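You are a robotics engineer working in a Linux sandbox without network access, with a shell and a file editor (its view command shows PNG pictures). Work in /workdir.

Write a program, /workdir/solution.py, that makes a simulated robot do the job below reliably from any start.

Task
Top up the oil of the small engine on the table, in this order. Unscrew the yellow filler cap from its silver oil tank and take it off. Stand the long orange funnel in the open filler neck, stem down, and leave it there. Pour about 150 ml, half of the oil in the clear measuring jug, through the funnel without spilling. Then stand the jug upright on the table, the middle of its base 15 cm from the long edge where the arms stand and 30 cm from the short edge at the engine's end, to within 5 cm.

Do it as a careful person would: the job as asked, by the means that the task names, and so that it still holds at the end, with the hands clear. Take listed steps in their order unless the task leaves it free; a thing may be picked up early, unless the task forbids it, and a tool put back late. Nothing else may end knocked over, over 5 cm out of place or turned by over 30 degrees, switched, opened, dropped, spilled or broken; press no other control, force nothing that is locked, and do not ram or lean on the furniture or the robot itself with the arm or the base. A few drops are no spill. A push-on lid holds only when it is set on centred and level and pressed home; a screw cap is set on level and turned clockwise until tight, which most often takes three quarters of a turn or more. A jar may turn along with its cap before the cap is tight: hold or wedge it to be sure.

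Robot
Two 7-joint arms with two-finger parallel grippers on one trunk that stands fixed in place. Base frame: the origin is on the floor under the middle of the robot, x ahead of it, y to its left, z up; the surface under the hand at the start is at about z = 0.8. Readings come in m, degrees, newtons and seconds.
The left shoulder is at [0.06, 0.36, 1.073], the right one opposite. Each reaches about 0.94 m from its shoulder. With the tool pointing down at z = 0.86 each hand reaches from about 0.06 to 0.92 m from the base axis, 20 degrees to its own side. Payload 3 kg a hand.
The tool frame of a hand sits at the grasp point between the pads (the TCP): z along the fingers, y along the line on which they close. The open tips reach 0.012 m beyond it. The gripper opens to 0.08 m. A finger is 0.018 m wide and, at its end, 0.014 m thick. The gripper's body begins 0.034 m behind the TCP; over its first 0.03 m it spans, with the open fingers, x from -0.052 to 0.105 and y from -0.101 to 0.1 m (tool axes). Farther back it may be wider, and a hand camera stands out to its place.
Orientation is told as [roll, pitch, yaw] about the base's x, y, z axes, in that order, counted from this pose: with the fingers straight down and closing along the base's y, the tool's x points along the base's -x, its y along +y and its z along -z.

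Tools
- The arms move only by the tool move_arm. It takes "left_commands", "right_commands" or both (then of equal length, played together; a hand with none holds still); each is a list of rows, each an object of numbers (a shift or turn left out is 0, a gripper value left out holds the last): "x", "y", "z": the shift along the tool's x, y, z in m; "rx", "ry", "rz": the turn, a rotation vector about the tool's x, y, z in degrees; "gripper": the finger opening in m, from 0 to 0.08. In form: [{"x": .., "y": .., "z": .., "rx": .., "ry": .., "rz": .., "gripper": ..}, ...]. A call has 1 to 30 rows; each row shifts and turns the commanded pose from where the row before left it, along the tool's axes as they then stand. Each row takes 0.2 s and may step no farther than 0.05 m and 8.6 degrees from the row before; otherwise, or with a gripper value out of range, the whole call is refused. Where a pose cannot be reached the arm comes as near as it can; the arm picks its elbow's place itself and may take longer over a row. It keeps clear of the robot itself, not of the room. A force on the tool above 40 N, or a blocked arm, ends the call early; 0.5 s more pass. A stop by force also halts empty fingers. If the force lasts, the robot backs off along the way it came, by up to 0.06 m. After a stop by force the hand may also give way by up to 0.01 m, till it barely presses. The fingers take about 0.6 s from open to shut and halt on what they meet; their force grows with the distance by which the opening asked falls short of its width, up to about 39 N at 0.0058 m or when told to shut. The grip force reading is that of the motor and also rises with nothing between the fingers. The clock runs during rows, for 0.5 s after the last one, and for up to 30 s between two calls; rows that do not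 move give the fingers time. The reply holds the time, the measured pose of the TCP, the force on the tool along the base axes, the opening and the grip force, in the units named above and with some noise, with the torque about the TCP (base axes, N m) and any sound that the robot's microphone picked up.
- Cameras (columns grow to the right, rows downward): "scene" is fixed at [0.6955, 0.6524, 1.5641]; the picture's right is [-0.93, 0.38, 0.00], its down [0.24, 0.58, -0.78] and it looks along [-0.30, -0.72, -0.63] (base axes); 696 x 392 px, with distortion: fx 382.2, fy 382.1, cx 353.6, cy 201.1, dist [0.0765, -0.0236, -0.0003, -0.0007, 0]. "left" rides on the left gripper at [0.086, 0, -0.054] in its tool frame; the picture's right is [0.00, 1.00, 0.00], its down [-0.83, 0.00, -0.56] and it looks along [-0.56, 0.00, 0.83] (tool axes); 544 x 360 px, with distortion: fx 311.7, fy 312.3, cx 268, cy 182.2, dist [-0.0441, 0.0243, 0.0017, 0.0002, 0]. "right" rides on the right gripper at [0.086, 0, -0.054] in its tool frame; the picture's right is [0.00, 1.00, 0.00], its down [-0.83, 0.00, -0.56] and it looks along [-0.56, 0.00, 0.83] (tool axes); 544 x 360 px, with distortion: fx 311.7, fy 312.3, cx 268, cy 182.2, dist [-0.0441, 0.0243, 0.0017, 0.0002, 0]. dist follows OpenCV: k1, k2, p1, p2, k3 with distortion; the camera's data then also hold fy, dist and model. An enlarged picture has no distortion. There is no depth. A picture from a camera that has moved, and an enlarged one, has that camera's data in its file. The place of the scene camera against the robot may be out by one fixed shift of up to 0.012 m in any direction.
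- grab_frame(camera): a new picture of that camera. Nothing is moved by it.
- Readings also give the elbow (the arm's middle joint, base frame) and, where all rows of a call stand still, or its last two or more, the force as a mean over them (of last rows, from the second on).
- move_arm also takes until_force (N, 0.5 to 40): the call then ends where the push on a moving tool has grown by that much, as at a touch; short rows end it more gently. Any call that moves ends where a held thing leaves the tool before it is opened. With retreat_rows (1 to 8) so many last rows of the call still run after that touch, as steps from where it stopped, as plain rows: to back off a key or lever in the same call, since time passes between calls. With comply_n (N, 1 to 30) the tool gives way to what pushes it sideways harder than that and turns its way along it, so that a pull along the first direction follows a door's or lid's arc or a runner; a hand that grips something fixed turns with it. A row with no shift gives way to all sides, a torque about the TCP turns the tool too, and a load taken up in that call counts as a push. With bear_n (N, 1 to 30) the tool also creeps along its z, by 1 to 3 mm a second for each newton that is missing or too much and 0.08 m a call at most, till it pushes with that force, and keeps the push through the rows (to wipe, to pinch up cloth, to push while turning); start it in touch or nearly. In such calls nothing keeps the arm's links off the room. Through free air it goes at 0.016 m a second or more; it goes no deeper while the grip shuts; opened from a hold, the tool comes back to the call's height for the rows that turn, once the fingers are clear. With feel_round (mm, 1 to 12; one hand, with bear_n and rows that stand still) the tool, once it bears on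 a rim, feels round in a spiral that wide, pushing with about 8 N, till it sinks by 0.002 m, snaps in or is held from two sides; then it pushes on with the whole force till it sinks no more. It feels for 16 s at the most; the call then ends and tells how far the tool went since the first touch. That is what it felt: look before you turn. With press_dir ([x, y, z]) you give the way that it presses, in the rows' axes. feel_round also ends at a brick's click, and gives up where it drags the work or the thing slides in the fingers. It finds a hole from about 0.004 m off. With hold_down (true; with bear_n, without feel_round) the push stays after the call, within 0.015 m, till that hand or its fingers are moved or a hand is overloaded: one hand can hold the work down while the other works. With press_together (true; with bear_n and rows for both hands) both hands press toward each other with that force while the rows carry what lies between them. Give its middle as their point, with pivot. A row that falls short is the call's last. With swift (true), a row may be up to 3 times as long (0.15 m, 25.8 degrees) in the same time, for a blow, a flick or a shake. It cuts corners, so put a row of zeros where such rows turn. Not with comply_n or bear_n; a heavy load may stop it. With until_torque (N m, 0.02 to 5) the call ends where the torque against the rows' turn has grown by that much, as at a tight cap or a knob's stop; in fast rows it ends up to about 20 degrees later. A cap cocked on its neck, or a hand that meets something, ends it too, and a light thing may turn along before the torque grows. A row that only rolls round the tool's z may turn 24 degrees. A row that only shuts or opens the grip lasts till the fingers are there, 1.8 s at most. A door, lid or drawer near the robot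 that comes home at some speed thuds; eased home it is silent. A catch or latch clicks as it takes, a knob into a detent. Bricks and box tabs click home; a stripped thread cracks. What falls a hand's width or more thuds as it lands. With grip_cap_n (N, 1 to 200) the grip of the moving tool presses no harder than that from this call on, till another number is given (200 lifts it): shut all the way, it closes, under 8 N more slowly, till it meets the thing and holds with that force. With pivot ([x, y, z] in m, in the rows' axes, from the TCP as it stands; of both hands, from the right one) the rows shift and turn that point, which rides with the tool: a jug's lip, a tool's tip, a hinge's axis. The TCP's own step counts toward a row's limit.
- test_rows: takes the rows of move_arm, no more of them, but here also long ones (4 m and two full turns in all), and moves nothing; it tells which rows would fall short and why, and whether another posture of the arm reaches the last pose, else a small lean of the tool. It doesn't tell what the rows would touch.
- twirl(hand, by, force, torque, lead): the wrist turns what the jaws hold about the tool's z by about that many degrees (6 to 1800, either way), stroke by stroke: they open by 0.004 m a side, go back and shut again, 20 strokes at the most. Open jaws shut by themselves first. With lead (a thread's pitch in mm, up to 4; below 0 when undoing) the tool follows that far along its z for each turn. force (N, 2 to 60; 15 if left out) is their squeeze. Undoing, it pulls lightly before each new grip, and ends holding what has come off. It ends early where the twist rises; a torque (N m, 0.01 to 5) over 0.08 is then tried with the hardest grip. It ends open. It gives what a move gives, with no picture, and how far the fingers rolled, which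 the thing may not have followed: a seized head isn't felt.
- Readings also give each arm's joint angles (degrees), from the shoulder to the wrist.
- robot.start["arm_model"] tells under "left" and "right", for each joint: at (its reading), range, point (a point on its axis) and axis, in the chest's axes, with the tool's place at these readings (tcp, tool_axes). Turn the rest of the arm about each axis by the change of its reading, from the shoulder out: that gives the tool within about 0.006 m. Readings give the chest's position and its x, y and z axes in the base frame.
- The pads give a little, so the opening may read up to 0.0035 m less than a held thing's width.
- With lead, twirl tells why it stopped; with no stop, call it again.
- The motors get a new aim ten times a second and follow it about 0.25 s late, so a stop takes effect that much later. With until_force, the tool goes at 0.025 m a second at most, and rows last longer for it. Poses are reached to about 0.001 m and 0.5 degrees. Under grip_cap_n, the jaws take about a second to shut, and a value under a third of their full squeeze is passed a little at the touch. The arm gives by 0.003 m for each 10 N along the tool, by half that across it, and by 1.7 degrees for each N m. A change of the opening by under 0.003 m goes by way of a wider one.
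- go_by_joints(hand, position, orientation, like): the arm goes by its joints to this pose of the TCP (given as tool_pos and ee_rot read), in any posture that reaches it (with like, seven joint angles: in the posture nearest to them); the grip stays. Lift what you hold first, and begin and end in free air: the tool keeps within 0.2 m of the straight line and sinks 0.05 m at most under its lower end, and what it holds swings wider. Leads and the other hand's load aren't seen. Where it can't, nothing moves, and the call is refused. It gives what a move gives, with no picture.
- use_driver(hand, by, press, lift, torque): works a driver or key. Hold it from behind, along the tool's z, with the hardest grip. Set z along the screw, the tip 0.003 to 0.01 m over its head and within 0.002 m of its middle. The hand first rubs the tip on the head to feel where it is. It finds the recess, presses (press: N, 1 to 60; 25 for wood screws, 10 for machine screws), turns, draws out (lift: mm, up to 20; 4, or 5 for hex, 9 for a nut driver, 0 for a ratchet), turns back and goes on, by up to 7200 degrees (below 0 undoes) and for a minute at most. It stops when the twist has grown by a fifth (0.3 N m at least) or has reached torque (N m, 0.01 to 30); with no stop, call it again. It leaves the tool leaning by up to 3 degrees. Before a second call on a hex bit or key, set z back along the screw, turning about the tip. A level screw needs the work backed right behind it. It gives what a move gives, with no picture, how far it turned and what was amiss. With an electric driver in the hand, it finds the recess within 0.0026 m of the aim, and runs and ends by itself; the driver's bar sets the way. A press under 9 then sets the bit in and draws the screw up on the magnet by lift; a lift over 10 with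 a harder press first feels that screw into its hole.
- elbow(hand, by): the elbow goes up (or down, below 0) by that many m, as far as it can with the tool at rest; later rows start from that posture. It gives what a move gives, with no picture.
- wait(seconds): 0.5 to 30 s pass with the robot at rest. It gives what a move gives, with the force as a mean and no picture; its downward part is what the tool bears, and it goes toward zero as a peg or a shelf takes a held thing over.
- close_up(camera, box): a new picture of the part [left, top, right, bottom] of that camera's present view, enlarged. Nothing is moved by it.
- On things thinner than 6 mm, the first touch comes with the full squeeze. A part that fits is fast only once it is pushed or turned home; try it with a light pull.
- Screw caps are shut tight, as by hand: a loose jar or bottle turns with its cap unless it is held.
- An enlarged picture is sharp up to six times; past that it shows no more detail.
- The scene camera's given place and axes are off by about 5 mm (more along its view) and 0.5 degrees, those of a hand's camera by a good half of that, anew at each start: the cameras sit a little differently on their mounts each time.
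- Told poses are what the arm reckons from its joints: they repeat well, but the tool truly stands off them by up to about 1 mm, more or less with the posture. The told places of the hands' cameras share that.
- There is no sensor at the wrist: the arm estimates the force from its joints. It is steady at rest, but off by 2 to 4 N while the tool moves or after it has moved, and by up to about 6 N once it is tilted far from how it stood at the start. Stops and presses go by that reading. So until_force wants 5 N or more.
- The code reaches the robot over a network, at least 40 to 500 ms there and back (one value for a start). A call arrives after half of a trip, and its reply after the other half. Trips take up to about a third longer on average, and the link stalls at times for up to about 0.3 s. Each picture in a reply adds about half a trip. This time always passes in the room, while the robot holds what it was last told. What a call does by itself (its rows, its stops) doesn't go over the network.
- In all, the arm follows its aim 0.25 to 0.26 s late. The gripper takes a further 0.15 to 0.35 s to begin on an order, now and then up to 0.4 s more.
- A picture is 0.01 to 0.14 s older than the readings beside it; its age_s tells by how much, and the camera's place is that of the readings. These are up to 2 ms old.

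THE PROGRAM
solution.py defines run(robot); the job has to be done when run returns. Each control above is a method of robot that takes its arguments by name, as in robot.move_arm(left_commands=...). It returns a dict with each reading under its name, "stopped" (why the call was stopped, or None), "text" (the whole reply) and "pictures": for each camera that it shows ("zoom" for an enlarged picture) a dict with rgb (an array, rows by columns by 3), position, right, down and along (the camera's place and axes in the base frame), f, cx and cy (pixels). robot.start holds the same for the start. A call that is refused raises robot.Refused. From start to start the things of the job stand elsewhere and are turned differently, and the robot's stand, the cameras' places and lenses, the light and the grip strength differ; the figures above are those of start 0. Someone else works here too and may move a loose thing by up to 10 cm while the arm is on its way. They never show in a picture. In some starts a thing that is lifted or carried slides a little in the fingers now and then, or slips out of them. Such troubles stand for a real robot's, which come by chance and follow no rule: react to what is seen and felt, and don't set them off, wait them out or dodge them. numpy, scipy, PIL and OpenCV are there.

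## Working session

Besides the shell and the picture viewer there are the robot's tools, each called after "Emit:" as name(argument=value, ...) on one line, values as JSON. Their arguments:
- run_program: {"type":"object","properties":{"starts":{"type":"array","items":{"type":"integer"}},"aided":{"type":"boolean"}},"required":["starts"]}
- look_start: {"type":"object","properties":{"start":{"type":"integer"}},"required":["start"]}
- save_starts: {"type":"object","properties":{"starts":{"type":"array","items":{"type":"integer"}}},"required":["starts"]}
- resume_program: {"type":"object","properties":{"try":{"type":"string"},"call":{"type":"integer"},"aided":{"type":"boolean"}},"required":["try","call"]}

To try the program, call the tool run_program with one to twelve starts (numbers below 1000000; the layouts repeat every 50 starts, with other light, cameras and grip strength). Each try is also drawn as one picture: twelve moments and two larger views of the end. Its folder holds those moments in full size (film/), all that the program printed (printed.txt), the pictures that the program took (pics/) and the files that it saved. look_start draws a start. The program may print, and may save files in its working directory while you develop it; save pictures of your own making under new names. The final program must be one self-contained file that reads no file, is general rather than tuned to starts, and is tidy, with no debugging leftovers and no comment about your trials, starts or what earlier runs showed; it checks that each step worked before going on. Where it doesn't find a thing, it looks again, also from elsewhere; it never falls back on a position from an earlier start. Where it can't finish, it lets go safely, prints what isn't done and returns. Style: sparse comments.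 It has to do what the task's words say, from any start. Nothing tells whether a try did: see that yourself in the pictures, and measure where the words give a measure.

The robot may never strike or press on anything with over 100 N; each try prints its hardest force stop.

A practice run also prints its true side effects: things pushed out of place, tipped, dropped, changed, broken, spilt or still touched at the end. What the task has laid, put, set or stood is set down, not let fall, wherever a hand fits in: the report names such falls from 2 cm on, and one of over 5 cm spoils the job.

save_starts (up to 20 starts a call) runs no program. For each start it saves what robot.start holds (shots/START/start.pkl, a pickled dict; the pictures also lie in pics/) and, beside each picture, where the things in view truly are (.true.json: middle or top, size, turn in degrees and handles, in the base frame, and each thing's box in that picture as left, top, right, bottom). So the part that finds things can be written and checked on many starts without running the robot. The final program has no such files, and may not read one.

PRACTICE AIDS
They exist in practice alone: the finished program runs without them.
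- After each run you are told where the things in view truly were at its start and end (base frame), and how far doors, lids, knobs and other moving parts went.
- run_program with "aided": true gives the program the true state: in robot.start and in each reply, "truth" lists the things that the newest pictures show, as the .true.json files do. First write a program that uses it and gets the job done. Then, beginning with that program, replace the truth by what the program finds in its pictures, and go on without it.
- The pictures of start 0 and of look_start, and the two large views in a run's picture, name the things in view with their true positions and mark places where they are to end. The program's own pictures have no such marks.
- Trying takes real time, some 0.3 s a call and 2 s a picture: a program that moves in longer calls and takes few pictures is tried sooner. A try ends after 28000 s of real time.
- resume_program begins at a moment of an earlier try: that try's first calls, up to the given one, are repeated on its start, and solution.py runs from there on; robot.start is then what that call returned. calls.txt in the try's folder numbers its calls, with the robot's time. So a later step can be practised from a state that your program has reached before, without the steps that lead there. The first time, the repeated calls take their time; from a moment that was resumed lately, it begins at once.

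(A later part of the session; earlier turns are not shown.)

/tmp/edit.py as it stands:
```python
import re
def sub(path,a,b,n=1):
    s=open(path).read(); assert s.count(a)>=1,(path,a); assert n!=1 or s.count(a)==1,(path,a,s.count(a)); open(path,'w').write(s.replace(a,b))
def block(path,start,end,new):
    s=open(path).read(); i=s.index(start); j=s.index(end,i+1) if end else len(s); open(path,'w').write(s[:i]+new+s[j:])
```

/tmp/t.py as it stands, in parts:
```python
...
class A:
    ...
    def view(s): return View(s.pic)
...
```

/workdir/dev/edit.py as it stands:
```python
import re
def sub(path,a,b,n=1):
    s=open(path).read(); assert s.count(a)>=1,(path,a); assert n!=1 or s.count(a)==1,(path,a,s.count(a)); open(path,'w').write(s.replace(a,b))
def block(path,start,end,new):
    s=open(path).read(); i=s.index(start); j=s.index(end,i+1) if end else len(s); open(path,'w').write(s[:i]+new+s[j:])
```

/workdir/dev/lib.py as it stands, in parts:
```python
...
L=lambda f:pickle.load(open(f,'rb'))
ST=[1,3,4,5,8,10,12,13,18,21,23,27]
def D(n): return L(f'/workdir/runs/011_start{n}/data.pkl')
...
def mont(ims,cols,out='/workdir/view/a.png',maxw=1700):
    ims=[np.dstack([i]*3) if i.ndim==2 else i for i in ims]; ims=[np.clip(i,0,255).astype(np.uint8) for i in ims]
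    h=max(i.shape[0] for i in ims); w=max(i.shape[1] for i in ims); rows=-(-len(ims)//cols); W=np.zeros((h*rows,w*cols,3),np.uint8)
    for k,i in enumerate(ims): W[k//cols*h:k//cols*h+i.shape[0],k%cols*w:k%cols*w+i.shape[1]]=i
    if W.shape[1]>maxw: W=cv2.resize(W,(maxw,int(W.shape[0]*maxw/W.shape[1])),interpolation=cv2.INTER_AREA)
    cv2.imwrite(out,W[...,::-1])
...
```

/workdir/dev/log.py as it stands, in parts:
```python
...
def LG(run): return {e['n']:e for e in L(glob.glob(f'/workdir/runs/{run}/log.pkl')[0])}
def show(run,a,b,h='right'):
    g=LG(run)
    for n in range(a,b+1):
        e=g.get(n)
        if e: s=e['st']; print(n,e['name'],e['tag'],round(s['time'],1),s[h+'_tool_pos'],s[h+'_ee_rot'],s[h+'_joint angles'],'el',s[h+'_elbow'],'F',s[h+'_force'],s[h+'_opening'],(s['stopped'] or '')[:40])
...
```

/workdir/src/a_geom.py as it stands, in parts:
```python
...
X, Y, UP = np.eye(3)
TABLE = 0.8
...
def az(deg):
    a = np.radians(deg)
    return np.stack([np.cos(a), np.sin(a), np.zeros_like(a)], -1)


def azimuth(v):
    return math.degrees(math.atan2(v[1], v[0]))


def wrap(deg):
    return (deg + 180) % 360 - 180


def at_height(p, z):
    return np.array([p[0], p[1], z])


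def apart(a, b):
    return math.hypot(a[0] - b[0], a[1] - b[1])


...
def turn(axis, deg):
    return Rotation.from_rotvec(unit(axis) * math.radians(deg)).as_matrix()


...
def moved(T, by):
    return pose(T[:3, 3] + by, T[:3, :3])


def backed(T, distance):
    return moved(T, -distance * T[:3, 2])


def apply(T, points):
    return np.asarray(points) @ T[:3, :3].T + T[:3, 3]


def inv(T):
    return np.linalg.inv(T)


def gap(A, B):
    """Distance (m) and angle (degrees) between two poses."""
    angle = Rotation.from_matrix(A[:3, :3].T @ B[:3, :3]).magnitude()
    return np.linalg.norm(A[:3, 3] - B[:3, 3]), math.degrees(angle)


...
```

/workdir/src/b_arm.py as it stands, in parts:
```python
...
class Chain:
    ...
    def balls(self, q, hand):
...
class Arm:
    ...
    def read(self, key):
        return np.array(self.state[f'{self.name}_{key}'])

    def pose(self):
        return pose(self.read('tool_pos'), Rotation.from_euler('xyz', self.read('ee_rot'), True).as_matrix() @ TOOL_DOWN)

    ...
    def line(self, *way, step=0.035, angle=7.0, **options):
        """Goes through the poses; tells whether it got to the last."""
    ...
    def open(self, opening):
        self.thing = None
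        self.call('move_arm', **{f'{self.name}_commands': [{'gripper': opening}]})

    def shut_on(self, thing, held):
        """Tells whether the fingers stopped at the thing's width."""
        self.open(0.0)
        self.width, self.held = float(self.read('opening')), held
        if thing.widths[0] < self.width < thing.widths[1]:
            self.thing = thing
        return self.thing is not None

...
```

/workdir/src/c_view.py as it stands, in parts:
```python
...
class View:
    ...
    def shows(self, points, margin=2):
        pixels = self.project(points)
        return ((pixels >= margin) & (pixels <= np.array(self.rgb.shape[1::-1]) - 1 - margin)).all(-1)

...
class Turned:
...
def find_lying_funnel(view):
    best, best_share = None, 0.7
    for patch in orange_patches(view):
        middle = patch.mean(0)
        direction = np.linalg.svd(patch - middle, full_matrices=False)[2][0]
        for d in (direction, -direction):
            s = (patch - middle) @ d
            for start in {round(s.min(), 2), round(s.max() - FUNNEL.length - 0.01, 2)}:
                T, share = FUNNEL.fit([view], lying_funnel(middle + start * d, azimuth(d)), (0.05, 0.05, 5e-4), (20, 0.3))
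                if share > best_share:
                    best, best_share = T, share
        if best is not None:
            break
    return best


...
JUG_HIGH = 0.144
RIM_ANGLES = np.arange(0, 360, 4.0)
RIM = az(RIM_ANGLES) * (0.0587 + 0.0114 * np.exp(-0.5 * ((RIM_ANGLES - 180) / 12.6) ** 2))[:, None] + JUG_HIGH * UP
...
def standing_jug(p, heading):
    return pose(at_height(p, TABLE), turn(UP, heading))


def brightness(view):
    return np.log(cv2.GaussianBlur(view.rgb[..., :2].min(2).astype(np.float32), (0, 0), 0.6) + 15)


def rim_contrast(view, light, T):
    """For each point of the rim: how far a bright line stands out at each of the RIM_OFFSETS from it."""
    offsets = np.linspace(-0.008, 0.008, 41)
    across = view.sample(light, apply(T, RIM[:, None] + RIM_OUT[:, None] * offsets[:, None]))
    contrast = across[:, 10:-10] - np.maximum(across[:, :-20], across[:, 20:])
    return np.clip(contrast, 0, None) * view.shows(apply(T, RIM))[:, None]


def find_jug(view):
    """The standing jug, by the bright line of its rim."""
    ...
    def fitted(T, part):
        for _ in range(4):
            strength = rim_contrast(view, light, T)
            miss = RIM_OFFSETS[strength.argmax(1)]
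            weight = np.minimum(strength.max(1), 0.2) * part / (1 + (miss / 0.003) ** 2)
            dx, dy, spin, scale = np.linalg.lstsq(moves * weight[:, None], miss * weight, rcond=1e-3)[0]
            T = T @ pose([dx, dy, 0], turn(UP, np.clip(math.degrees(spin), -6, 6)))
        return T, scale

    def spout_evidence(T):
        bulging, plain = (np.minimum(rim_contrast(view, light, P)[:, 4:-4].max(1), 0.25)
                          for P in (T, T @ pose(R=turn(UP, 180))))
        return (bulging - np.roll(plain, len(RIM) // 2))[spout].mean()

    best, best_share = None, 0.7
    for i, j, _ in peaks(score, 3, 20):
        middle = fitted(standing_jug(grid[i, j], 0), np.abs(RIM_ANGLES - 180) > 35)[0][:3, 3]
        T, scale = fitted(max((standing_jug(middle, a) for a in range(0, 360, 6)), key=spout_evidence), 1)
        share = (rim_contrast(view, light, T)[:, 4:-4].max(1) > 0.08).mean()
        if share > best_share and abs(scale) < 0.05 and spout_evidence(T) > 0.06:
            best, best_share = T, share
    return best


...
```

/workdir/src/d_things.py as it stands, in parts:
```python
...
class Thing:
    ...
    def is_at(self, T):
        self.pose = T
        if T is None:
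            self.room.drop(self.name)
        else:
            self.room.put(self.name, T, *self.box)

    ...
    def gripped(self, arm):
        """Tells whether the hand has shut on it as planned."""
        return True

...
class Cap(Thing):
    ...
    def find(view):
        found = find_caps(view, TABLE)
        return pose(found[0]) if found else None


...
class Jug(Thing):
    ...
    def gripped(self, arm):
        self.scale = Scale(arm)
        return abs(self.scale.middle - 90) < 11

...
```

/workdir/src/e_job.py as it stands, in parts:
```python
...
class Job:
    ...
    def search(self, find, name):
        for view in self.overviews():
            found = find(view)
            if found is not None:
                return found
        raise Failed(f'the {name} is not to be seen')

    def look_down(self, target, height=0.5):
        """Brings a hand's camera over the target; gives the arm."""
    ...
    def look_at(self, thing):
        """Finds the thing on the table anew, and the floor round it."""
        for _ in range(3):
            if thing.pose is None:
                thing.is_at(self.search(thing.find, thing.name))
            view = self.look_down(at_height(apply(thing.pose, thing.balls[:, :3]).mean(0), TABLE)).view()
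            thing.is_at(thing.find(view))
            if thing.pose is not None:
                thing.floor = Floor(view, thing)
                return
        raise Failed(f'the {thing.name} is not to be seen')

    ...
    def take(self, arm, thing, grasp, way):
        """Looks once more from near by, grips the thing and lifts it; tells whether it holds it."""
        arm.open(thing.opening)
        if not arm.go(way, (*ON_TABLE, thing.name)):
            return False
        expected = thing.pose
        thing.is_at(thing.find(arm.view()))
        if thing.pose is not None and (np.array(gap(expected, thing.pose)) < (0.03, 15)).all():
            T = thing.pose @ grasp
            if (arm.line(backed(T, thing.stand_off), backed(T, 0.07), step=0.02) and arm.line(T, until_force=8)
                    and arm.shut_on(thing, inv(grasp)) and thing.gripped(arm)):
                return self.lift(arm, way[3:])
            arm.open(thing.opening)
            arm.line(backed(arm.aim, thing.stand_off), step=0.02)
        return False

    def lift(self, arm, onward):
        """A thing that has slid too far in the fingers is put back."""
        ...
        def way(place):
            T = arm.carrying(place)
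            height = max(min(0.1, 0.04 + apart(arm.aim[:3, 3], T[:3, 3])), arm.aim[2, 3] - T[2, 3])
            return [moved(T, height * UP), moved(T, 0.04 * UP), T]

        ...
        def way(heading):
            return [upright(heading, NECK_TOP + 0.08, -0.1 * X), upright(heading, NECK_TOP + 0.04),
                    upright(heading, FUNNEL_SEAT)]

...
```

```bash
cd /workdir && cat dev/lib.py dev/mont.py && cat > /tmp/a.py <<'E'
exec(open('/workdir/dev/log.py').read())
show('026_start115',111,131)
g=LG('026_start115')
for n in (120,123,124,127,130,131):
    e=g[n]
    if 'pic' in e:
        v=View(e['pic']); T=find_jug(v); print(n,e['tag'],None if T is None else (T[:3,3],azimuth(T[:3,0])),e['truth'].get('measuring jug'))
        cv2.imwrite(f'/workdir/view/p{n}.png',cv2.resize(v.rgb[...,::-1],None,fx=2,fy=2))
E
python3 /tmp/a.py | cut -c1-330
```

```text
import pickle,glob,time,sys
for f in sorted(glob.glob('/workdir/src/[a-z]_*.py')): exec(compile(open(f).read(),f,'exec'))
np.set_printoptions(precision=4,suppress=True,linewidth=170)
L=lambda f:pickle.load(open(f,'rb'))
ST=[1,3,4,5,8,10,12,13,18,21,23,27]
def D(n): return L(f'/workdir/runs/011_start{n}/data.pkl')
def V(p):
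    if 'eye' in p:
        v=View.__new__(View); v.__dict__.update(p); return v
    return View(p)
def mont(ims,cols,out='/workdir/view/a.png',maxw=1700):
    ims=[np.dstack([i]*3) if i.ndim==2 else i for i in ims]; ims=[np.clip(i,0,255).astype(np.uint8) for i in ims]
    h=max(i.shape[0] for i in ims); w=max(i.shape[1] for i in ims); rows=-(-len(ims)//cols); W=np.zeros((h*rows,w*cols,3),np.uint8)
    for k,i in enumerate(ims): W[k//cols*h:k//cols*h+i.shape[0],k%cols*w:k%cols*w+i.shape[1]]=i
    if W.shape[1]>maxw: W=cv2.resize(W,(maxw,int(W.shape[0]*maxw/W.shape[1])),interpolation=cv2.INTER_AREA)
    cv2.imwrite(out,W[...,::-1])
def dots(im,v,P,c=(0,255,0),r=1):
    for u in v.project(np.asarray(P).reshape(-1,3)): cv2.circle(im,(int(round(u[0]*8)),int(round(u[1]*8))),r*6,c,-1,cv2.LINE_AA,3)
    return im
import sys
from PIL import Image, ImageDraw
out=sys.argv[1]; cols=int(sys.argv[2]); fs=sys.argv[3:]
ims=[Image.open(f).convert('RGB') for f in fs]
w=max(i.width for i in ims); h=max(i.height for i in ims)
W=Image.new('RGB',(w*cols,h*((len(ims)+cols-1)//cols)))
for k,i in enumerate(ims):
    ImageDraw.Draw(i).text((2,2),'/'.join(fs[k].split('/')[-2:]),fill=(0,255,0)); W.paste(i,((k%cols)*w,(k//cols)*h))
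if W.width>1700: W=W.resize((1700,int(W.height*1700/W.width)),Image.LANCZOS)
W.save(out); print(W.size,[i.size for i in ims[:4]])
111 grab_frame take 191.3 [0.3005, -0.5499, 1.3] [0.0, 0.1, 0.0] [29.3, -57.8, -31.7, 119.7, -28.5, 111.3, -0.1] el [-0.1188, -0.51, 1.301] F [-0.8, -1.4, -0.1] 0.0704 
112 grab_frame set_down 191.3 [0.3005, -0.5499, 1.3] [0.0, 0.1, 0.0] [29.3, -57.8, -31.7, 119.7, -28.5, 111.3, -0.1] el [-0.1188, -0.51, 1.301] F [-0.8, -1.4, -0.1] 0.0704 
113 move_arm set_down 196.3 [0.3002, -0.5499, 1.3001] [0.0, 0.1, 0.0] [29.3, -57.8, -31.7, 119.7, -28.5, 111.3, -0.1] el [-0.1188, -0.51, 1.301] F [1.4, -0.6, 0.1] 0.0704 
114 grab_frame set_down 196.3 [0.3002, -0.5499, 1.3001] [0.0, 0.1, 0.0] [29.3, -57.8, -31.7, 119.7, -28.5, 111.3, -0.1] el [-0.1188, -0.51, 1.301] F [1.4, -0.6, 0.1] 0.0704 
115 move_arm set_down 198.8 [0.3002, -0.5499, 1.3001] [0.0, 0.1, 0.0] [29.3, -57.8, -31.7, 119.7, -28.5, 111.3, -0.1] el [-0.1188, -0.51, 1.301] F [2.1, -0.5, 0.3] 0.0704 
116 move_arm set_down 202.9 [0.3004, -0.55, 1.3] [0.0, 0.1, 0.0] [29.3, -57.8, -31.7, 119.7, -28.5, 111.3, -0.1] el [-0.1188, -0.51, 1.301] F [0.1, -1.3, -1.6] 0.0704 stopped in row 18 (left hand): the force
117 move_arm set_down 204.3 [0.3003, -0.5499, 1.3] [0.0, 0.1, 0.0] [29.3, -57.8, -31.7, 119.7, -28.5, 111.3, -0.1] el [-0.1188, -0.51, 1.301] F [-0.3, 0.9, -0.1] 0.0704 
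118 move_arm set_down 206.4 [0.3005, -0.55, 1.2999] [0.0, 0.1, 0.0] [29.3, -57.8, -31.7, 119.7, -28.5, 111.3, -0.1] el [-0.1188, -0.51, 1.301] F [-1.6, -0.8, 1.0] 0.0704 
119 go_by_joints look_at 208.5 [0.3005, -0.5498, 1.3] [0.0, 0.1, 0.1] [29.3, -57.8, -31.7, 119.7, -28.5, 111.2, -0.1] el [-0.1188, -0.51, 1.301] F [0.8, -0.2, 1.2] 0.0704 
120 go_by_joints look_at 211.5 [0.385, 0.0301, 1.2112] [-0.3, 29.7, 50.1] [50.8, 12.1, -0.6, 79.7, -0.1, 117.8, 0.0] el [0.154, -0.2461, 1.3652] F [-1.9, -0.8, 0.3] 0.0704 
121 grab_frame look_at 211.5 [0.385, 0.0301, 1.2112] [-0.3, 29.7, 50.1] [50.8, 12.1, -0.6, 79.7, -0.1, 117.8, 0.0] el [0.154, -0.2461, 1.3652] F [-1.9, -0.8, 0.3] 0.0704 
122 move_arm take 213.4 [0.3852, 0.0298, 1.2113] [-0.2, 29.6, 50.0] [50.8, 12.1, -0.6, 79.7, -0.1, 117.8, 0.0] el [0.1541, -0.247, 1.3648] F [-0.8, -0.6, 1.8] 0.0352 
123 go_by_joints take 217.0 [0.3981, 0.0584, 1.0439] [-3.6, -0.1, -54.9] [-47.2, -22.2, 91.8, 118.7, 24.9, 66.4, 87.8] el [0.0381, -0.2151, 1.3649] F [-2.7, 0.1, 0.8] 0.0352 
124 grab_frame take 217.0 [0.3981, 0.0584, 1.0439] [-3.6, -0.1, -54.9] [-47.2, -22.2, 91.8, 118.7, 24.9, 66.4, 87.8] el [0.0381, -0.2151, 1.3649] F [-2.7, 0.1, 0.8] 0.0352 
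125 go_by_joints look_at 220.1 [0.4206, -0.2496, 1.3276] [0.0, 34.0, -0.2] [-47.3, -9.3, 52.6, 84.4, 12.6, 134.9, 9.1] el [0.1071, -0.3149, 1.3929] F [1.6, 1.0, 0.0] 0.0352 
126 grab_frame look_at 220.1 [0.4206, -0.2496, 1.3276] [0.0, 34.0, -0.2] [-47.3, -9.3, 52.6, 84.4, 12.6, 134.9, 9.1] el [0.1071, -0.3149, 1.3929] F [1.6, 1.0, 0.0] 0.0352 
127 go_by_joints look_at 222.9 [0.3837, 0.0329, 1.211] [0.0, 29.9, 50.3] [6.8, 19.1, 54.2, 78.8, -10.1, 119.1, 10.5] el [0.2, -0.276, 1.356] F [0.0, -1.1, 0.9] 0.0352 
128 grab_frame look_at 222.9 [0.3837, 0.0329, 1.211] [0.0, 29.9, 50.3] [6.8, 19.1, 54.2, 78.8, -10.1, 119.1, 10.5] el [0.2, -0.276, 1.356] F [0.0, -1.1, 0.9] 0.0352 
129 move_arm take 224.3 [0.3841, 0.0325, 1.2112] [0.1, 29.8, 50.2] [6.6, 19.0, 54.2, 78.9, -10.0, 119.1, 10.5] el [0.2, -0.276, 1.356] F [0.3, 0.7, -0.2] 0.0352 
130 go_by_joints take 227.2 [0.3988, 0.058, 1.044] [-3.7, 0.1, -55.4] [-48.3, -16.5, 94.5, 119.0, 19.1, 64.7, 92.3] el [0.0569, -0.234, 1.374] F [-1.3, -1.6, 1.9] 0.0352 
131 grab_frame take 227.2 [0.3988, 0.058, 1.044] [-3.7, 0.1, -55.4] [-48.3, -16.5, 94.5, 119.0, 19.1, 64.7, 92.3] el [0.0569, -0.234, 1.374] F [-1.3, -1.6, 1.9] 0.0352 
124 take None {'name': 'measuring jug', 'centre': [0.361, 0.024, 0.872], 'size': [0.173, 0.12, 0.145], 'yaw': 1.0, 'tilt': 0, 'foot_top_z': [0.8, 0.945], 'handles': [[0.441, 0.025, 0.88]]}
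131 take None {'name': 'measuring jug', 'centre': [0.361, 0.024, 0.872], 'size': [0.173, 0.12, 0.145], 'yaw': 1.0, 'tilt': 0, 'foot_top_z': [0.8, 0.945], 'handles': [[0.441, 0.025, 0.88]]}
```

View /workdir/view/p124.png

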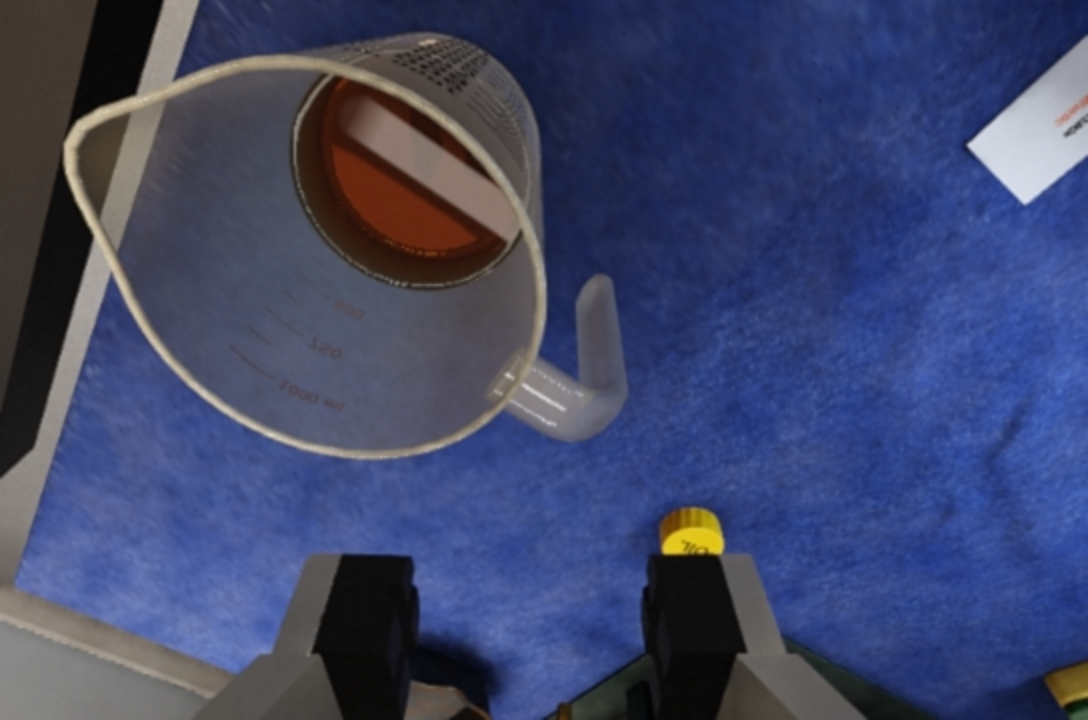

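```bash
cd /workdir && cat > /tmp/a.py <<'E'
exec(open('/workdir/dev/log.py').read())
g=LG('026_start115')
for n in (121,124,131):
    e=g[n]; v=View(e['pic']); t=e['truth']['measuring jug']
    T=standing_jug(np.array(t['centre'])-0.0155*az(t['yaw']),t['yaw'])
    light=brightness(v); s=rim_contrast(v,light,T)
    print(n,find_jug(v) is not None,'vis',v.shows(apply(T,RIM)).mean(),'share',(s[:,4:-4].max(1)>0.08).mean())
    print((s.max(1)*100).astype(int)); print(s.argmax(1)-10)
E
python3 /tmp/a.py
```

```text
121 True vis 1.0 share 1.0
[30 29 71 72 69 68 59 70 76 72 67 70 69 76 71 75 74 71 67 73 78 74 76 72 72 73 75 72 82 81 78 85 86 81 85 84 79 83 85 86 90 84 82 73 77 74 72 73 77 79 86 89 86 81 77 72
 68 70 68 71 73 72 78 75 69 71 72 70 73 71 68 66 63 62 71 68 62 66 66 71 69 70 63 59 66 70 67 59 26 31]
[ 5  6  4  3  3  3  4  3  3  3  1  2  2  2  0  1  1  1  0  0 -1 -1 -1 -1 -1 -2 -2 -3 -2 -2 -2 -2 -2 -1 -2 -2 -2 -2 -1 -1 -1 -1 -1  0  1  1  2  2  3  3  3  3  3  3  3  4
  3  4  5  4  5  5  5  6  5  6  6  6  6  7  6  7  8  6  7  6  6  7  7  7  7  7  6  7  7  6  6  5  5  5]
124 False vis 1.0 share 0.8222222222222222
[  6   3   6   5  24  43  48  53  49  47  55  55  49  56  32  17  19  16  44  63  67  67  68  70  70  61  58  56  63  76  73  58  58  58  58  63  72  73  12  10  35  34
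  94  99  84  69  86 103  72  38  28  11   6  92  84  92  86  85  83  77  78  74  79  79  75  68  71  70  75  68  67  61  58  57  51  43  44  49  38  37  40  57  57  46
  54  49  45  52  41  29]
[  5  -1 -10  -1  -1  -1  -1   0   0   0   0   0   0   2   5   2   2   3   5   3   3   3   3   4   4   5   5   9   8   8   5   7   8   9   9   9  10  10  10  10  10  10
  10  10  10  10  10  10  10  10  10  10  10  10  10  10  10  10  10  10   9  10   9   8   8   8   7   7   6   6   5   5   4   3   3   3   3   4   2   2   1   1   2   0
   1   0   0  -1  -1  -1]
131 False vis 1.0 share 0.8555555555555555
[ 10   5   5   7  26  46  47  55  54  53  53  49  53  68  22  21  19  21  54  66  70  70  72  72  71  66  60  48  75  65  64  62  61  60  61  66  74  62  10  12  31  31
  99  94  81  65  83 103 115  34  33  11   7  95  87  90  89  88  84  79  82  80  79  77  74  69  74  68  72  59  61  56  56  49  45  43  40  44  42  37  42  53  53  46
  54  52  60  50  46  28]
[  3   0 -10  -1  -2  -1  -1   0  -1  -1   0   0   0   0   0   1   2   2   4   3   3   3   3   4   4   5   6   9   8   6   7   8   8   8  10  10  10   8  10  10  10  10
  10  10  10  10  10  10  10  10  10  10  10  10  10  10  10  10  10  10  10   9   9   8   8   8   7   6   6   6   5   4   4   2   1   2   2   2   1   0   0   0   0   0
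   0   0   0  -1  -1   0]
```

```bash
cd /workdir && cat > /tmp/a.py <<'E'
exec(open('/workdir/dev/log.py').read())
src=open('/workdir/src/c_view.py').read().replace("        if share > best_share and abs(scale)","        print('cand',grid[i,j],round(_,3),middle,T[:3,3],round(azimuth(T[:3,0])),share,round(scale,3),round(spout_evidence(T),3))\n        if share > best_share and abs(scale)")
exec(src)
g=LG('026_start115')
for n in (121,124,131):
    e=g[n]; v=View(e['pic']); t=e['truth']['measuring jug']
    print(n,np.array(t['centre'])-0.0155*az(t['yaw'])); find_jug(v)
E
python3 /tmp/a.py; python3 dev/score.py
```

```text
121 [0.3455 0.0237 0.872 ]
cand [0.347  0.0215 0.944 ] 0.235 [0.3465 0.0222 0.8   ] [0.3464 0.0223 0.8   ] 1 1.0 0.018 0.222
cand [0.335  0.1385 0.944 ] 0.05 [0.3337 0.1394 0.8   ] [0.3335 0.1397 0.8   ] 128 0.2111111111111111 -0.001 0.081
cand [0.2525 0.0905 0.944 ] 0.046 [0.2513 0.0911 0.8   ] [0.2553 0.0922 0.8   ] 99 0.2 -0.024 0.025
124 [0.3455 0.0237 0.872 ]
cand [0.3431 0.0234 0.944 ] 0.181 [0.3428 0.0232 0.8   ] [0.3429 0.0232 0.8   ] 1 0.9777777777777777 0.035 0.015
cand [ 0.3416 -0.0936  0.944 ] 0.072 [ 0.341  -0.0942  0.8   ] [ 0.3425 -0.0933  0.8   ] -40 0.2777777777777778 -0.007 0.103
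cand [ 0.3206 -0.0201  0.944 ] 0.072 [ 0.3196 -0.0183  0.8   ] [ 0.3192 -0.0163  0.8   ] -58 0.12222222222222222 0.006 0.133
131 [0.3455 0.0237 0.872 ]
cand [0.3432 0.0227 0.944 ] 0.188 [0.3428 0.0234 0.8   ] [0.3429 0.0234 0.8   ] 1 0.9666666666666667 0.035 0.012
cand [ 0.3432 -0.0928  0.944 ] 0.07 [ 0.3421 -0.0942  0.8   ] [ 0.3423 -0.0932  0.8   ] -54 0.26666666666666666 -0.007 0.085
cand [ 0.3207 -0.0208  0.944 ] 0.068 [ 0.3206 -0.0211  0.8   ] [ 0.32   -0.0175  0.8   ] -56 0.08888888888888889 0.011 0.12
bad 011/4/C [11.8  0.2] 1.0
bad 013_start4/4 [11.3  0.4] 1.0
miss 013_start53/2
miss 026_start115/124
miss 026_start115/131
miss 026_start115/138
miss 026_start115/145
miss 026_start115/152
miss 026_start115/159
miss 026_start115/166
405 207 8 [[ 3.09    6.9234 11.7936]
 [ 0.3587  1.0035  2.0456]] 87.45706462860107
```

```bash
cd /workdir && cat > /tmp/mk.py <<'E'
exec(open('/workdir/dev/log.py').read())
items=[]
for n in ST:
    d=D(n)
    for k in ('A','B','C','D','jug','jugpre','fun','cap','funpre'):
        if k in d: items.append((f'011/{n}/{k}',d[k],d['truth']['measuring jug'],k))
for r in sorted(glob.glob('/workdir/runs/01[3-9]*/log.pkl')+glob.glob('/workdir/runs/02*/log.pkl')):
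    for e in L(r):
        if e['name']=='grab_frame' and 'measuring jug' in e['truth'] and e['tag'] in('take','look_at','survey') and e['truth']['measuring jug']['centre'][2]<0.875:
            items.append((f"{r.split('/')[3]}/{e['n']}",e['pic'],e['truth']['measuring jug'],e['tag']))
pickle.dump(items,open('/workdir/dev/jugs.pkl','wb')); print(len(items))
E
python3 /tmp/mk.py
cat > /tmp/a.py <<'E'
exec(open('/workdir/dev/log.py').read())
src=open('/workdir/src/c_view.py').read().replace("best, best_share = T, share\n    return best\n\n\ndef read_gauge","best, best_share = T, share; INFO[:]=[scale,spout_evidence(T),share]\n    return best\n\n\ndef read_gauge")
INFO=[0,0,0]
exec(src)
rows=[]
for name,p,t,k in L('/workdir/dev/jugs.pkl'):
    v=View(p); P=np.array(t['centre'])-0.0155*az(t['yaw'])
    if v.shows(apply(standing_jug(P,t['yaw']),RIM)).mean()<0.98: continue
    T=find_jug(v)
    if T is not None: rows.append([v.eye[2]-0.944,*INFO,apart(T[:3,3],P)*1000])
rows=np.array(rows)
for lo,hi in ((0,0.2),(0.2,0.4),(0.4,0.6)):
    r=rows[(rows[:,0]>lo)&(rows[:,0]<hi)]; print(lo,hi,len(r)); print(np.percentile(r,[0,10,50,90,100],axis=0))
E
python3 /tmp/a.py
```

```text
405
0 0.2 51
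[[ 0.1526 -0.043   0.1444  0.9     0.6706]
 [ 0.1531 -0.0414  0.1556  0.9667  1.2284]
 [ 0.1578 -0.0042  0.2023  1.      2.8924]
 [ 0.1584  0.0168  0.2278  1.      5.3522]
 [ 0.1595  0.0294  0.2451  1.      6.5817]]
0.2 0.4 82
[[ 0.2551 -0.0218  0.1536  0.9556  0.3097]
 [ 0.2561 -0.0193  0.1737  0.9889  1.5551]
 [ 0.3557 -0.0029  0.2136  1.      3.0592]
 [ 0.3562  0.0136  0.2279  1.      5.8859]
 [ 0.3569  0.018   0.249   1.      7.0052]]
0.4 0.6 69
[[ 0.4749 -0.018   0.0826  0.7556  0.9536]
 [ 0.4753 -0.0118  0.2242  0.9889  1.7134]
 [ 0.4759 -0.0001  0.2373  1.      3.181 ]
 [ 0.4767  0.0104  0.2479  1.      7.2514]
 [ 0.4774  0.0133  0.25    1.     11.7936]]
```

```bash
cd /workdir && cat > /tmp/e.py <<'E'
exec(open('/workdir/dev/edit.py').read())
p='/workdir/src/c_view.py'
sub(p,'''            T = T @ pose([dx, dy, 0], turn(UP, np.clip(math.degrees(spin), -6, 6)))
        return T, scale
''','''            T = T @ pose([dx, dy, 0], turn(UP, np.clip(math.degrees(spin), -6, 6)))
            T = moved(T, np.clip(scale, -0.02, 0.02) * (view.eye - apply(T, JUG_HIGH * UP)))
        return T
''')
sub(p,'''        middle = fitted(standing_jug(grid[i, j], 0), np.abs(RIM_ANGLES - 180) > 35)[0][:3, 3]
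        T, scale = fitted(max((standing_jug(middle, a) for a in range(0, 360, 6)), key=spout_evidence), 1)
''','''        middle = fitted(standing_jug(grid[i, j], 0), np.abs(RIM_ANGLES - 180) > 35)[:3, 3]
        T = fitted(max((pose(middle, turn(UP, a)) for a in range(0, 360, 6)), key=spout_evidence), 1)
''')
sub(p,'''        if share > best_share and abs(scale) < 0.05 and spout_evidence(T) > 0.06:
            best, best_share = T, share
''','''        if share > best_share and abs(T[2, 3] - TABLE) < 0.022 and spout_evidence(T) > 0.06:
            best, best_share = T, share
''')
E
python3 /tmp/e.py
cat > /tmp/a.py <<'E'
exec(open('/workdir/dev/log.py').read())
src=open('/workdir/src/c_view.py').read().replace("best, best_share = T, share\n    return best\n\n\ndef read_gauge","best, best_share = T, share; INFO[:]=[spout_evidence(T),share]\n    return best\n\n\ndef read_gauge")
INFO=[0,0]
exec(src)
rows=[]
for name,p,t,k in L('/workdir/dev/jugs.pkl'):
    v=View(p); P=np.array(t['centre'])-0.0155*az(t['yaw']); vis=v.shows(apply(standing_jug(P,t['yaw']),RIM)).mean()
    T=find_jug(v)
    if T is None:
        if vis>0.98: print('miss',name)
        continue
    c=T[:3,3]; dz=c[2]-TABLE; al=v.pose[:3,2]; ray=c+JUG_HIGH*UP-v.eye
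    es=[apart(x,P)*1000 for x in (c,c-dz*al/al[2],c-dz*ray/ray[2],c-0.5*dz*al/al[2])]
    if es[0]>14: print('bad',name,vis,es,dz)
    rows.append([v.eye[2]-0.944,dz*1000,*INFO,*es,abs(wrap(azimuth(T[:3,0])-t['yaw']))])
rows=np.array(rows)
for lo,hi in ((0,0.2),(0.2,0.4),(0.4,0.6)):
    r=rows[(rows[:,0]>lo)&(rows[:,0]<hi)]; print(lo,hi,len(r)); print(np.percentile(r,[0,10,50,90,100],axis=0))
E
python3 /tmp/a.py
```

```text
miss 013_start53/2
miss 026_start115/124
miss 026_start115/131
miss 026_start115/138
miss 026_start115/145
miss 026_start115/152
miss 026_start115/159
miss 026_start115/166
0 0.2 51
[[ 0.1526 -7.378   0.2076  0.9     0.1812  0.3801  0.6915  0.5311  0.0055]
 [ 0.1531 -7.1767  0.2166  0.9667  0.5528  1.1245  1.2174  1.036   0.1163]
 [ 0.1578 -0.6642  0.2267  1.      2.3152  3.3017  2.9016  2.8095  0.4446]
 [ 0.1584  2.7395  0.2336  1.      4.2629  5.3999  5.321   4.3481  0.7065]
 [ 0.1595  4.7693  0.2497  1.      6.583   5.6327  6.5756  5.2873  1.3926]]
0.2 0.4 83
[[ 0.2551 -8.0471  0.2009  0.7667  0.3189  0.3136  0.3192  0.3162  0.0121]
 [ 0.2561 -7.3012  0.2119  0.9889  1.8178  1.743   1.6079  1.7873  0.0598]
 [ 0.3557 -1.217   0.2239  1.      3.0256  2.942   3.0598  3.0287  0.2596]
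 [ 0.3562  3.4429  0.2358  1.      5.2409  5.4196  5.8926  5.3129  0.5386]
 [ 0.3569  6.4972  0.2492  1.      6.9708  6.9308  7.002   6.9491  0.827 ]]
0.4 0.6 73
[[ 0.4749 -9.1469  0.0824  0.7222  0.9183  0.8525  0.8602  0.8846  0.0142]
 [ 0.4753 -5.9145  0.225   0.8289  1.4892  1.4864  1.6451  1.4878  0.0971]
 [ 0.4759 -0.069   0.2376  1.      2.696   2.6949  3.0988  2.6955  0.3734]
 [ 0.4767  4.9492  0.2487  1.      6.0393  6.0422  7.1357  6.0407  1.0355]
 [ 0.4774  6.387   0.25    1.     11.685  11.6825 11.7376 11.6837  2.2884]]
```

```bash
cd /workdir && cat > /tmp/a.py <<'E'
exec(open('/workdir/dev/log.py').read())
src=open('/workdir/src/c_view.py').read().replace("        if share > best_share and abs(T[2","        print('cand',grid[i,j],round(_,3),middle,T[:3,3],round(azimuth(T[:3,0])),share,round(spout_evidence(T),3)); print((rim_contrast(view,light,T)[38:53].max(1)*100).astype(int),(rim_contrast(view,light,T@pose(R=turn(UP,180)))[:, 4:-4].max(1)*100).astype(int)[np.arange(-7,8)])\n        if share > best_share and abs(T[2")
exec(src)
g=LG('026_start115')
for n in (124,):
    e=g[n]; v=View(e['pic']); t=e['truth']['measuring jug']
    print(n,np.array(t['centre'])-0.0155*az(t['yaw'])); find_jug(v)
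v=View(LG('013_start53')[2]['pic']); find_jug(v); mont([v.rgb],1)
E
python3 /tmp/a.py
```

```text
124 [0.3455 0.0237 0.872 ]
cand [0.3431 0.0234 0.944 ] 0.181 [0.3432 0.0271 0.8055] [0.3432 0.0272 0.8057] 1 0.9555555555555556 0.014
[ 13  41  37  34 103  99 102 105 109 111 113  35  43  46  13] [12 77 47 24 42 50 46 53 47 54 53 12 54 41 12]
cand [ 0.3416 -0.0936  0.944 ] 0.072 [ 0.3408 -0.0965  0.7984] [ 0.3416 -0.0986  0.7967] -40 0.24444444444444444 0.112
[ 0  0  0  1  0  1 16  0 53 68 68 59 63 67 59] [ 0  0  3  4  0  0  0  0  0 11  0  0 14 54 63]
cand [ 0.3206 -0.0201  0.944 ] 0.072 [ 0.32   -0.0171  0.801 ] [ 0.3206 -0.0133  0.8037] -58 0.13333333333333333 0.139
[  1   1   0   1   0   0  15  35  57 102  98 102 104 106   2] [ 1  1  2  0  1  0  6  4  3  0  0  0 97 54  0]
cand [ 0.4945 -0.0211  0.944 ] 0.196 [ 0.4952 -0.017   0.7921] [ 0.4952 -0.0163  0.791 ] 146 0.7222222222222222 0.043
[58 55 55 53 95  3  3  3  0  0  0  0  0  0  2] [58 56 47  0 14  0  0  0  0  1  0  0  0  2  1]
cand [ 0.463  -0.0481  0.944 ] 0.054 [ 0.4621 -0.0501  0.8009] [ 0.4617 -0.0511  0.8042] -91 0.36666666666666664 0.095
[ 1  0  2  1  1  0  0  0 83 79 50 22 23 23  0] [ 1  0  1  0  0  1  1  0  0  1  0  0 14 18  0]
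cand [ 0.5695 -0.3211  0.944 ] 0.051 [ 0.5763 -0.3214  0.78  ] [ 0.5796 -0.3216  0.7722] 100 0.3888888888888889 0.02
[1 3 0 0 0 2 0 0 8 6 3 1 0 0 3] [1 0 0 0 0 0 0 0 0 0 0 0 0 0 6]
```

```bash
cd /workdir && cat > /tmp/e.py <<'E'
exec(open('/workdir/dev/edit.py').read())
p='/workdir/src/c_view.py'
sub(p,'''np.minimum(rim_contrast(view, light, P)[:, 4:-4].max(1), 0.25)''','''np.minimum(rim_contrast(view, light, P)[:, 4:-4].max(1), 0.4)''')
sub(p,"(bulging - np.roll(plain, len(RIM) // 2))","(bulging - 0.6 * np.roll(plain, len(RIM) // 2))")
sub(p,'''spout_evidence(T) > 0.06:
            best, best_share = T, share
''','''spout_evidence(T) > 0.11:
            best, best_share = pose(at_height(T[:3, 3], TABLE), T[:3, :3]), share
''')
p='/workdir/src/e_job.py'
sub(p,'''        for _ in range(3):
            if thing.pose is None:
                thing.is_at(self.search(thing.find, thing.name))
            view = self.look_down(at_height(apply(thing.pose, thing.balls[:, :3]).mean(0), TABLE)).view()
''','''        for height in (0.5, 0.42, 0.56):
            if thing.pose is None:
                thing.is_at(self.search(thing.find, thing.name))
            view = self.look_down(at_height(apply(thing.pose, thing.balls[:, :3]).mean(0), TABLE), height).view()
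''')
sub(p,'''        expected = thing.pose
        thing.is_at(thing.find(arm.view()))
        if thing.pose is not None and (np.array(gap(expected, thing.pose)) < (0.03, 15)).all():
            T = thing.pose @ grasp
            if (arm.line(backed(T, thing.stand_off), backed(T, 0.07), step=0.02) and arm.line(T, until_force=8)
                    and arm.shut_on(thing, inv(grasp)) and thing.gripped(arm)):
                return self.lift(arm, way[3:])
            arm.open(thing.opening)
            arm.line(backed(arm.aim, thing.stand_off), step=0.02)
        return False
''','''        if not self.still_there(arm, thing):
            return False
        T = thing.pose @ grasp
        if (arm.line(backed(T, thing.stand_off), backed(T, 0.07), step=0.02) and arm.line(T, until_force=8)
                and arm.shut_on(thing, inv(grasp)) and thing.gripped(arm)):
            return self.lift(arm, way[3:])
        arm.open(thing.opening)
        arm.line(backed(arm.aim, thing.stand_off), step=0.02)
        return False

    @staticmethod
    def still_there(arm, thing):
        expected = thing.pose
        for farther in (0, 0.06):
            if farther:
                arm.line(backed(arm.aim, farther))
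            thing.is_at(thing.find(arm.view()))
            if thing.pose is not None and (np.array(gap(expected, thing.pose)) < (0.03, 15)).all():
                return True
        return False
''')
E
python3 /tmp/e.py
cat > dev/score.py <<'E'
exec(open('/workdir/dev/log.py').read())
src=open('/workdir/src/c_view.py').read().replace("T[:3, :3]), share\n    return best\n\n\ndef read_gauge","T[:3, :3]), share; INFO[:]=[spout_evidence(T),share,sorted((spout_evidence(T@pose(R=turn(UP,a))) for a in range(30,331,6)))[-1]]\n    return best\n\n\ndef read_gauge")
INFO=[0,0,0]
exec(src)
rows=[]
for name,p,t,k in L('/workdir/dev/jugs.pkl'):
    v=View(p); P=np.array(t['centre'])-0.0155*az(t['yaw']); vis=v.shows(apply(standing_jug(P,t['yaw']),RIM)).mean()
    T=find_jug(v)
    if T is None:
        if vis>0.98: print('miss',name)
        continue
    e=apart(T[:3,3],P)*1000,abs(wrap(azimuth(T[:3,0])-t['yaw']))
    if e[0]>10 or e[1]>3: print('bad',name,vis,e,INFO)
    rows.append([v.eye[2]-0.944,*INFO,*e])
rows=np.array(rows)
for lo,hi in ((0,0.2),(0.2,0.4),(0.4,0.6)):
    r=rows[(rows[:,0]>lo)&(rows[:,0]<hi)]; print(lo,hi,len(r)); print(np.percentile(r,[0,10,50,90,100],axis=0))
E
python3 dev/score.py
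```

```text
bad 011/4/C 1.0 (11.685039240676925, 0.20174822403481585) [np.float64(0.3847302547721596), np.float64(1.0), np.float64(-0.13267677890718302)]
bad 013_start4/4 1.0 (11.163354377388469, 0.23047646728497284) [np.float64(0.3989255756017817), np.float64(1.0), np.float64(-0.1274044664472856)]
miss 013_start53/2
0 0.2 58
[[ 0.1526  0.1509  0.9    -0.1577  0.1812  0.0055]
 [ 0.1529  0.2002  0.9667 -0.1257  0.5664  0.0965]
 [ 0.1577  0.3853  0.9944 -0.0779  2.7071  0.3653]
 [ 0.1583  0.3899  1.     -0.0258  4.3107  0.6592]
 [ 0.1595  0.3998  1.      0.0057  6.583   1.3926]]
0.2 0.4 83
[[ 0.2551  0.3069  0.7667 -0.1591  0.3189  0.0214]
 [ 0.2561  0.3744  0.9889 -0.1524  1.8178  0.0613]
 [ 0.3557  0.3837  1.     -0.1325  3.0351  0.2596]
 [ 0.3562  0.3908  1.     -0.1016  5.2409  0.5386]
 [ 0.3569  0.3995  1.      0.      6.9708  0.827 ]]
0.4 0.6 73
[[ 0.4749  0.12    0.7222 -0.1624  0.9183  0.0131]
 [ 0.4753  0.3808  0.8289 -0.142   1.4817  0.0971]
 [ 0.4759  0.391   1.     -0.1274  2.696   0.3734]
 [ 0.4767  0.3981  1.     -0.0235  6.0353  1.0355]
 [ 0.4774  0.4     1.      0.0287 11.685   2.162 ]]
```

```bash
cd /workdir && cat > /tmp/a.py <<'E'
exec(open('/workdir/dev/log.py').read())
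g=LG('026_start116')
for n in range(112,146):
    e=g[n]; print(n,e['name'],e['tag'],round(e['st']['time'],1),e['st']['right_force'],e['st']['right_torque'],{k:v for k,v in e['truth'].get('measuring jug',{}).items() if k not in('name','size','handles','foot_top_z')} if 'pic' in e else '')
print(g[129]['truth'].keys()); print(g[129]['truth'].get('engine oil sump'))
mont([g[n]['pic']['rgb'] for n in (119,124,129,120,125,121,126,146)],3)
E
python3 /tmp/a.py | cut -c1-250; cat runs/026_start116/printed.txt | tail -5; ls runs/026_start116
```

```text
112 grab_frame pour_oil 213.7 [-1.1, 0.9, -5.3] [0.06, -0.19, 0.12] {'centre': [0.419, -0.097, 1.079], 'yaw': 55.0, 'tilt': 1}
113 move_arm pour_oil 220.3 [1.2, -0.6, -6.7] [0.13, 0.16, 0.25] 
114 grab_frame pour_oil 220.3 [1.2, -0.6, -6.7] [0.13, 0.16, 0.25] {'centre': [0.663, -0.064, 1.259], 'yaw': 55.0, 'tilt': 42}
115 move_arm pour_oil 225.3 [1.2, -0.7, -5.2] [0.25, 0.26, 0.23] 
116 grab_frame pour_oil 225.3 [1.2, -0.7, -5.2] [0.25, 0.26, 0.23] {'centre': [0.768, -0.17, 1.257], 'yaw': 55.0, 'tilt': 48}
117 go_by_joints gauge 229.5 [1.1, -1.9, -4.2] [0.11, 0.33, 0.29] 
118 go_by_joints gauge 231.8 [0.7, -1.1, -5.0] [0.11, 0.25, 0.29] 
119 close_up gauge 231.8 [0.7, -1.1, -5.0] [0.11, 0.25, 0.29] {'centre': [0.768, -0.17, 1.257], 'yaw': 55.0, 'tilt': 48}
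120 close_up see_funnel 231.8 [0.7, -1.1, -5.0] [0.11, 0.25, 0.29] {'centre': [0.768, -0.17, 1.257], 'yaw': 55.0, 'tilt': 48}
121 grab_frame dose 231.8 [0.7, -1.1, -5.0] [0.11, 0.25, 0.29] {'centre': [0.768, -0.17, 1.257], 'yaw': 55.0, 'tilt': 48}
122 move_arm dose 241.1 [0.0, -1.7, -5.5] [0.26, -0.03, 0.35] 
123 wait dose 243.4 [0.4, -1.3, -6.0] [0.32, 0.1, 0.25] 
124 close_up gauge 243.4 [0.4, -1.3, -6.0] [0.32, 0.1, 0.25] {'centre': [0.769, -0.17, 1.257], 'yaw': 55.0, 'tilt': 48}
125 close_up see_funnel 243.4 [0.4, -1.3, -6.0] [0.32, 0.1, 0.25] {'centre': [0.769, -0.17, 1.257], 'yaw': 55.0, 'tilt': 48}
126 grab_frame dose 243.4 [0.4, -1.3, -6.0] [0.32, 0.1, 0.25] {'centre': [0.769, -0.17, 1.257], 'yaw': 55.0, 'tilt': 48}
127 move_arm dose 252.6 [1.1, -1.1, -3.9] [0.16, 0.1, 0.13] 
128 wait dose 254.9 [1.1, -1.3, -4.6] [0.33, 0.11, 0.25] 
129 close_up gauge 254.9 [1.1, -1.3, -4.6] [0.33, 0.11, 0.25] {'centre': [0.768, -0.17, 1.257], 'yaw': 55.0, 'tilt': 48}
130 go_by_joints pour_oil 257.9 [-0.3, -1.4, -4.7] [0.3, -0.05, 0.14] 
131 go_by_joints pour_oil 260.1 [0.1, -0.5, -4.7] [0.21, 0.04, 0.2] 
132 grab_frame pour_oil 260.1 [0.1, -0.5, -4.7] [0.21, 0.04, 0.2] {'centre': [0.768, -0.17, 1.257], 'yaw': 55.0, 'tilt': 48}
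133 move_arm pour_oil 264.2 [1.4, -2.1, -4.4] [0.09, 0.01, 0.42] 
134 grab_frame pour_oil 264.2 [1.4, -2.1, -4.4] [0.09, 0.01, 0.42] {'centre': [0.663, -0.063, 1.259], 'yaw': 55.0, 'tilt': 42}
135 move_arm pour_oil 269.9 [0.3, 0.6, -3.5] [0.17, 0.05, 0.29] 
136 grab_frame set_down 269.9 [0.3, 0.6, -3.5] [0.17, 0.05, 0.29] {'centre': [0.419, -0.098, 1.08], 'yaw': 55.0, 'tilt': 1}
137 move_arm set_down 276.2 [0.0, 0.7, -2.3] [0.1, -0.02, 0.34] 
138 grab_frame set_down 276.2 [0.0, 0.7, -2.3] [0.1, -0.02, 0.34] {'centre': [0.345, -0.233, 0.912], 'yaw': 25.0, 'tilt': 1}
139 move_arm set_down 279.2 [0.7, 0.2, -4.1] [0.12, -0.01, 0.16] 
140 move_arm set_down 283.6 [-0.2, 0.2, -2.5] [-0.03, -0.12, 0.21] 
141 move_arm set_down 285.0 [0.7, -0.6, 0.5] [0.04, 0.11, 0.16] 
142 move_arm set_down 287.3 [-0.9, -0.5, -2.1] [-0.15, -0.09, 0.24] 
143 go_by_joints look_at 289.5 [-0.5, -1.0, 0.2] [0.1, 0.07, 0.25] 
144 grab_frame look_at 289.5 [-0.5, -1.0, 0.2] [0.1, 0.07, 0.25] {'centre': [0.346, -0.233, 0.872], 'yaw': 25.0, 'tilt': 0}
145 go_by_joints  293.3 [0.6, -0.8, 0.4] [-0.08, 0.13, 0.23] 
dict_keys(['engine oil sump', 'long funnel', 'oil filler neck', 'measuring jug', 'table front strip', 'sooty spark plug', 'throttle lever', 'oil drain valve', 'oil filler cap', 'air filter lid', 'air filter latch', 'flywheel', 'used oil filter', 'oil
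{'name': 'engine oil sump', 'centre': [0.66, -0.27, 0.94], 'size': [0.112, 0.192, 0.175], 'yaw': -90.0, 'tilt': 0, 'foot_top_z': [0.852, 1.027]}
  gauge 119 232 0.8952000000000007 0.0
  gauge 124 243 0.903600000000001 0.0
  gauge 129 255 0.9096000000000011 87.9
  slide 132 pour_oil True [ 0.   0.4 -1.2]
end 146 296.1 poured 149.2997834824305
calls.txt
film
film.png
log.pkl
pics
printed.txt
solution.pyTraceback (most recent call last):
  File "/tmp/a.py", line 6, in <module>
    mont([g[n]['pic']['rgb'] for n in (119,124,129,120,125,121,126,146)],3)
          ~~~~^^^^^^^
KeyError: 'pic'
```

```bash
cd /workdir && cat > /tmp/a.py <<'E'
exec(open('/workdir/dev/log.py').read())
g=LG('026_start116')
mont([g[n]['pic']['rgb'] for n in (119,124,129,120,125,144,104,138,136)],3)
E
python3 /tmp/a.py | cut -c1-250
```

```text
(no output)
```

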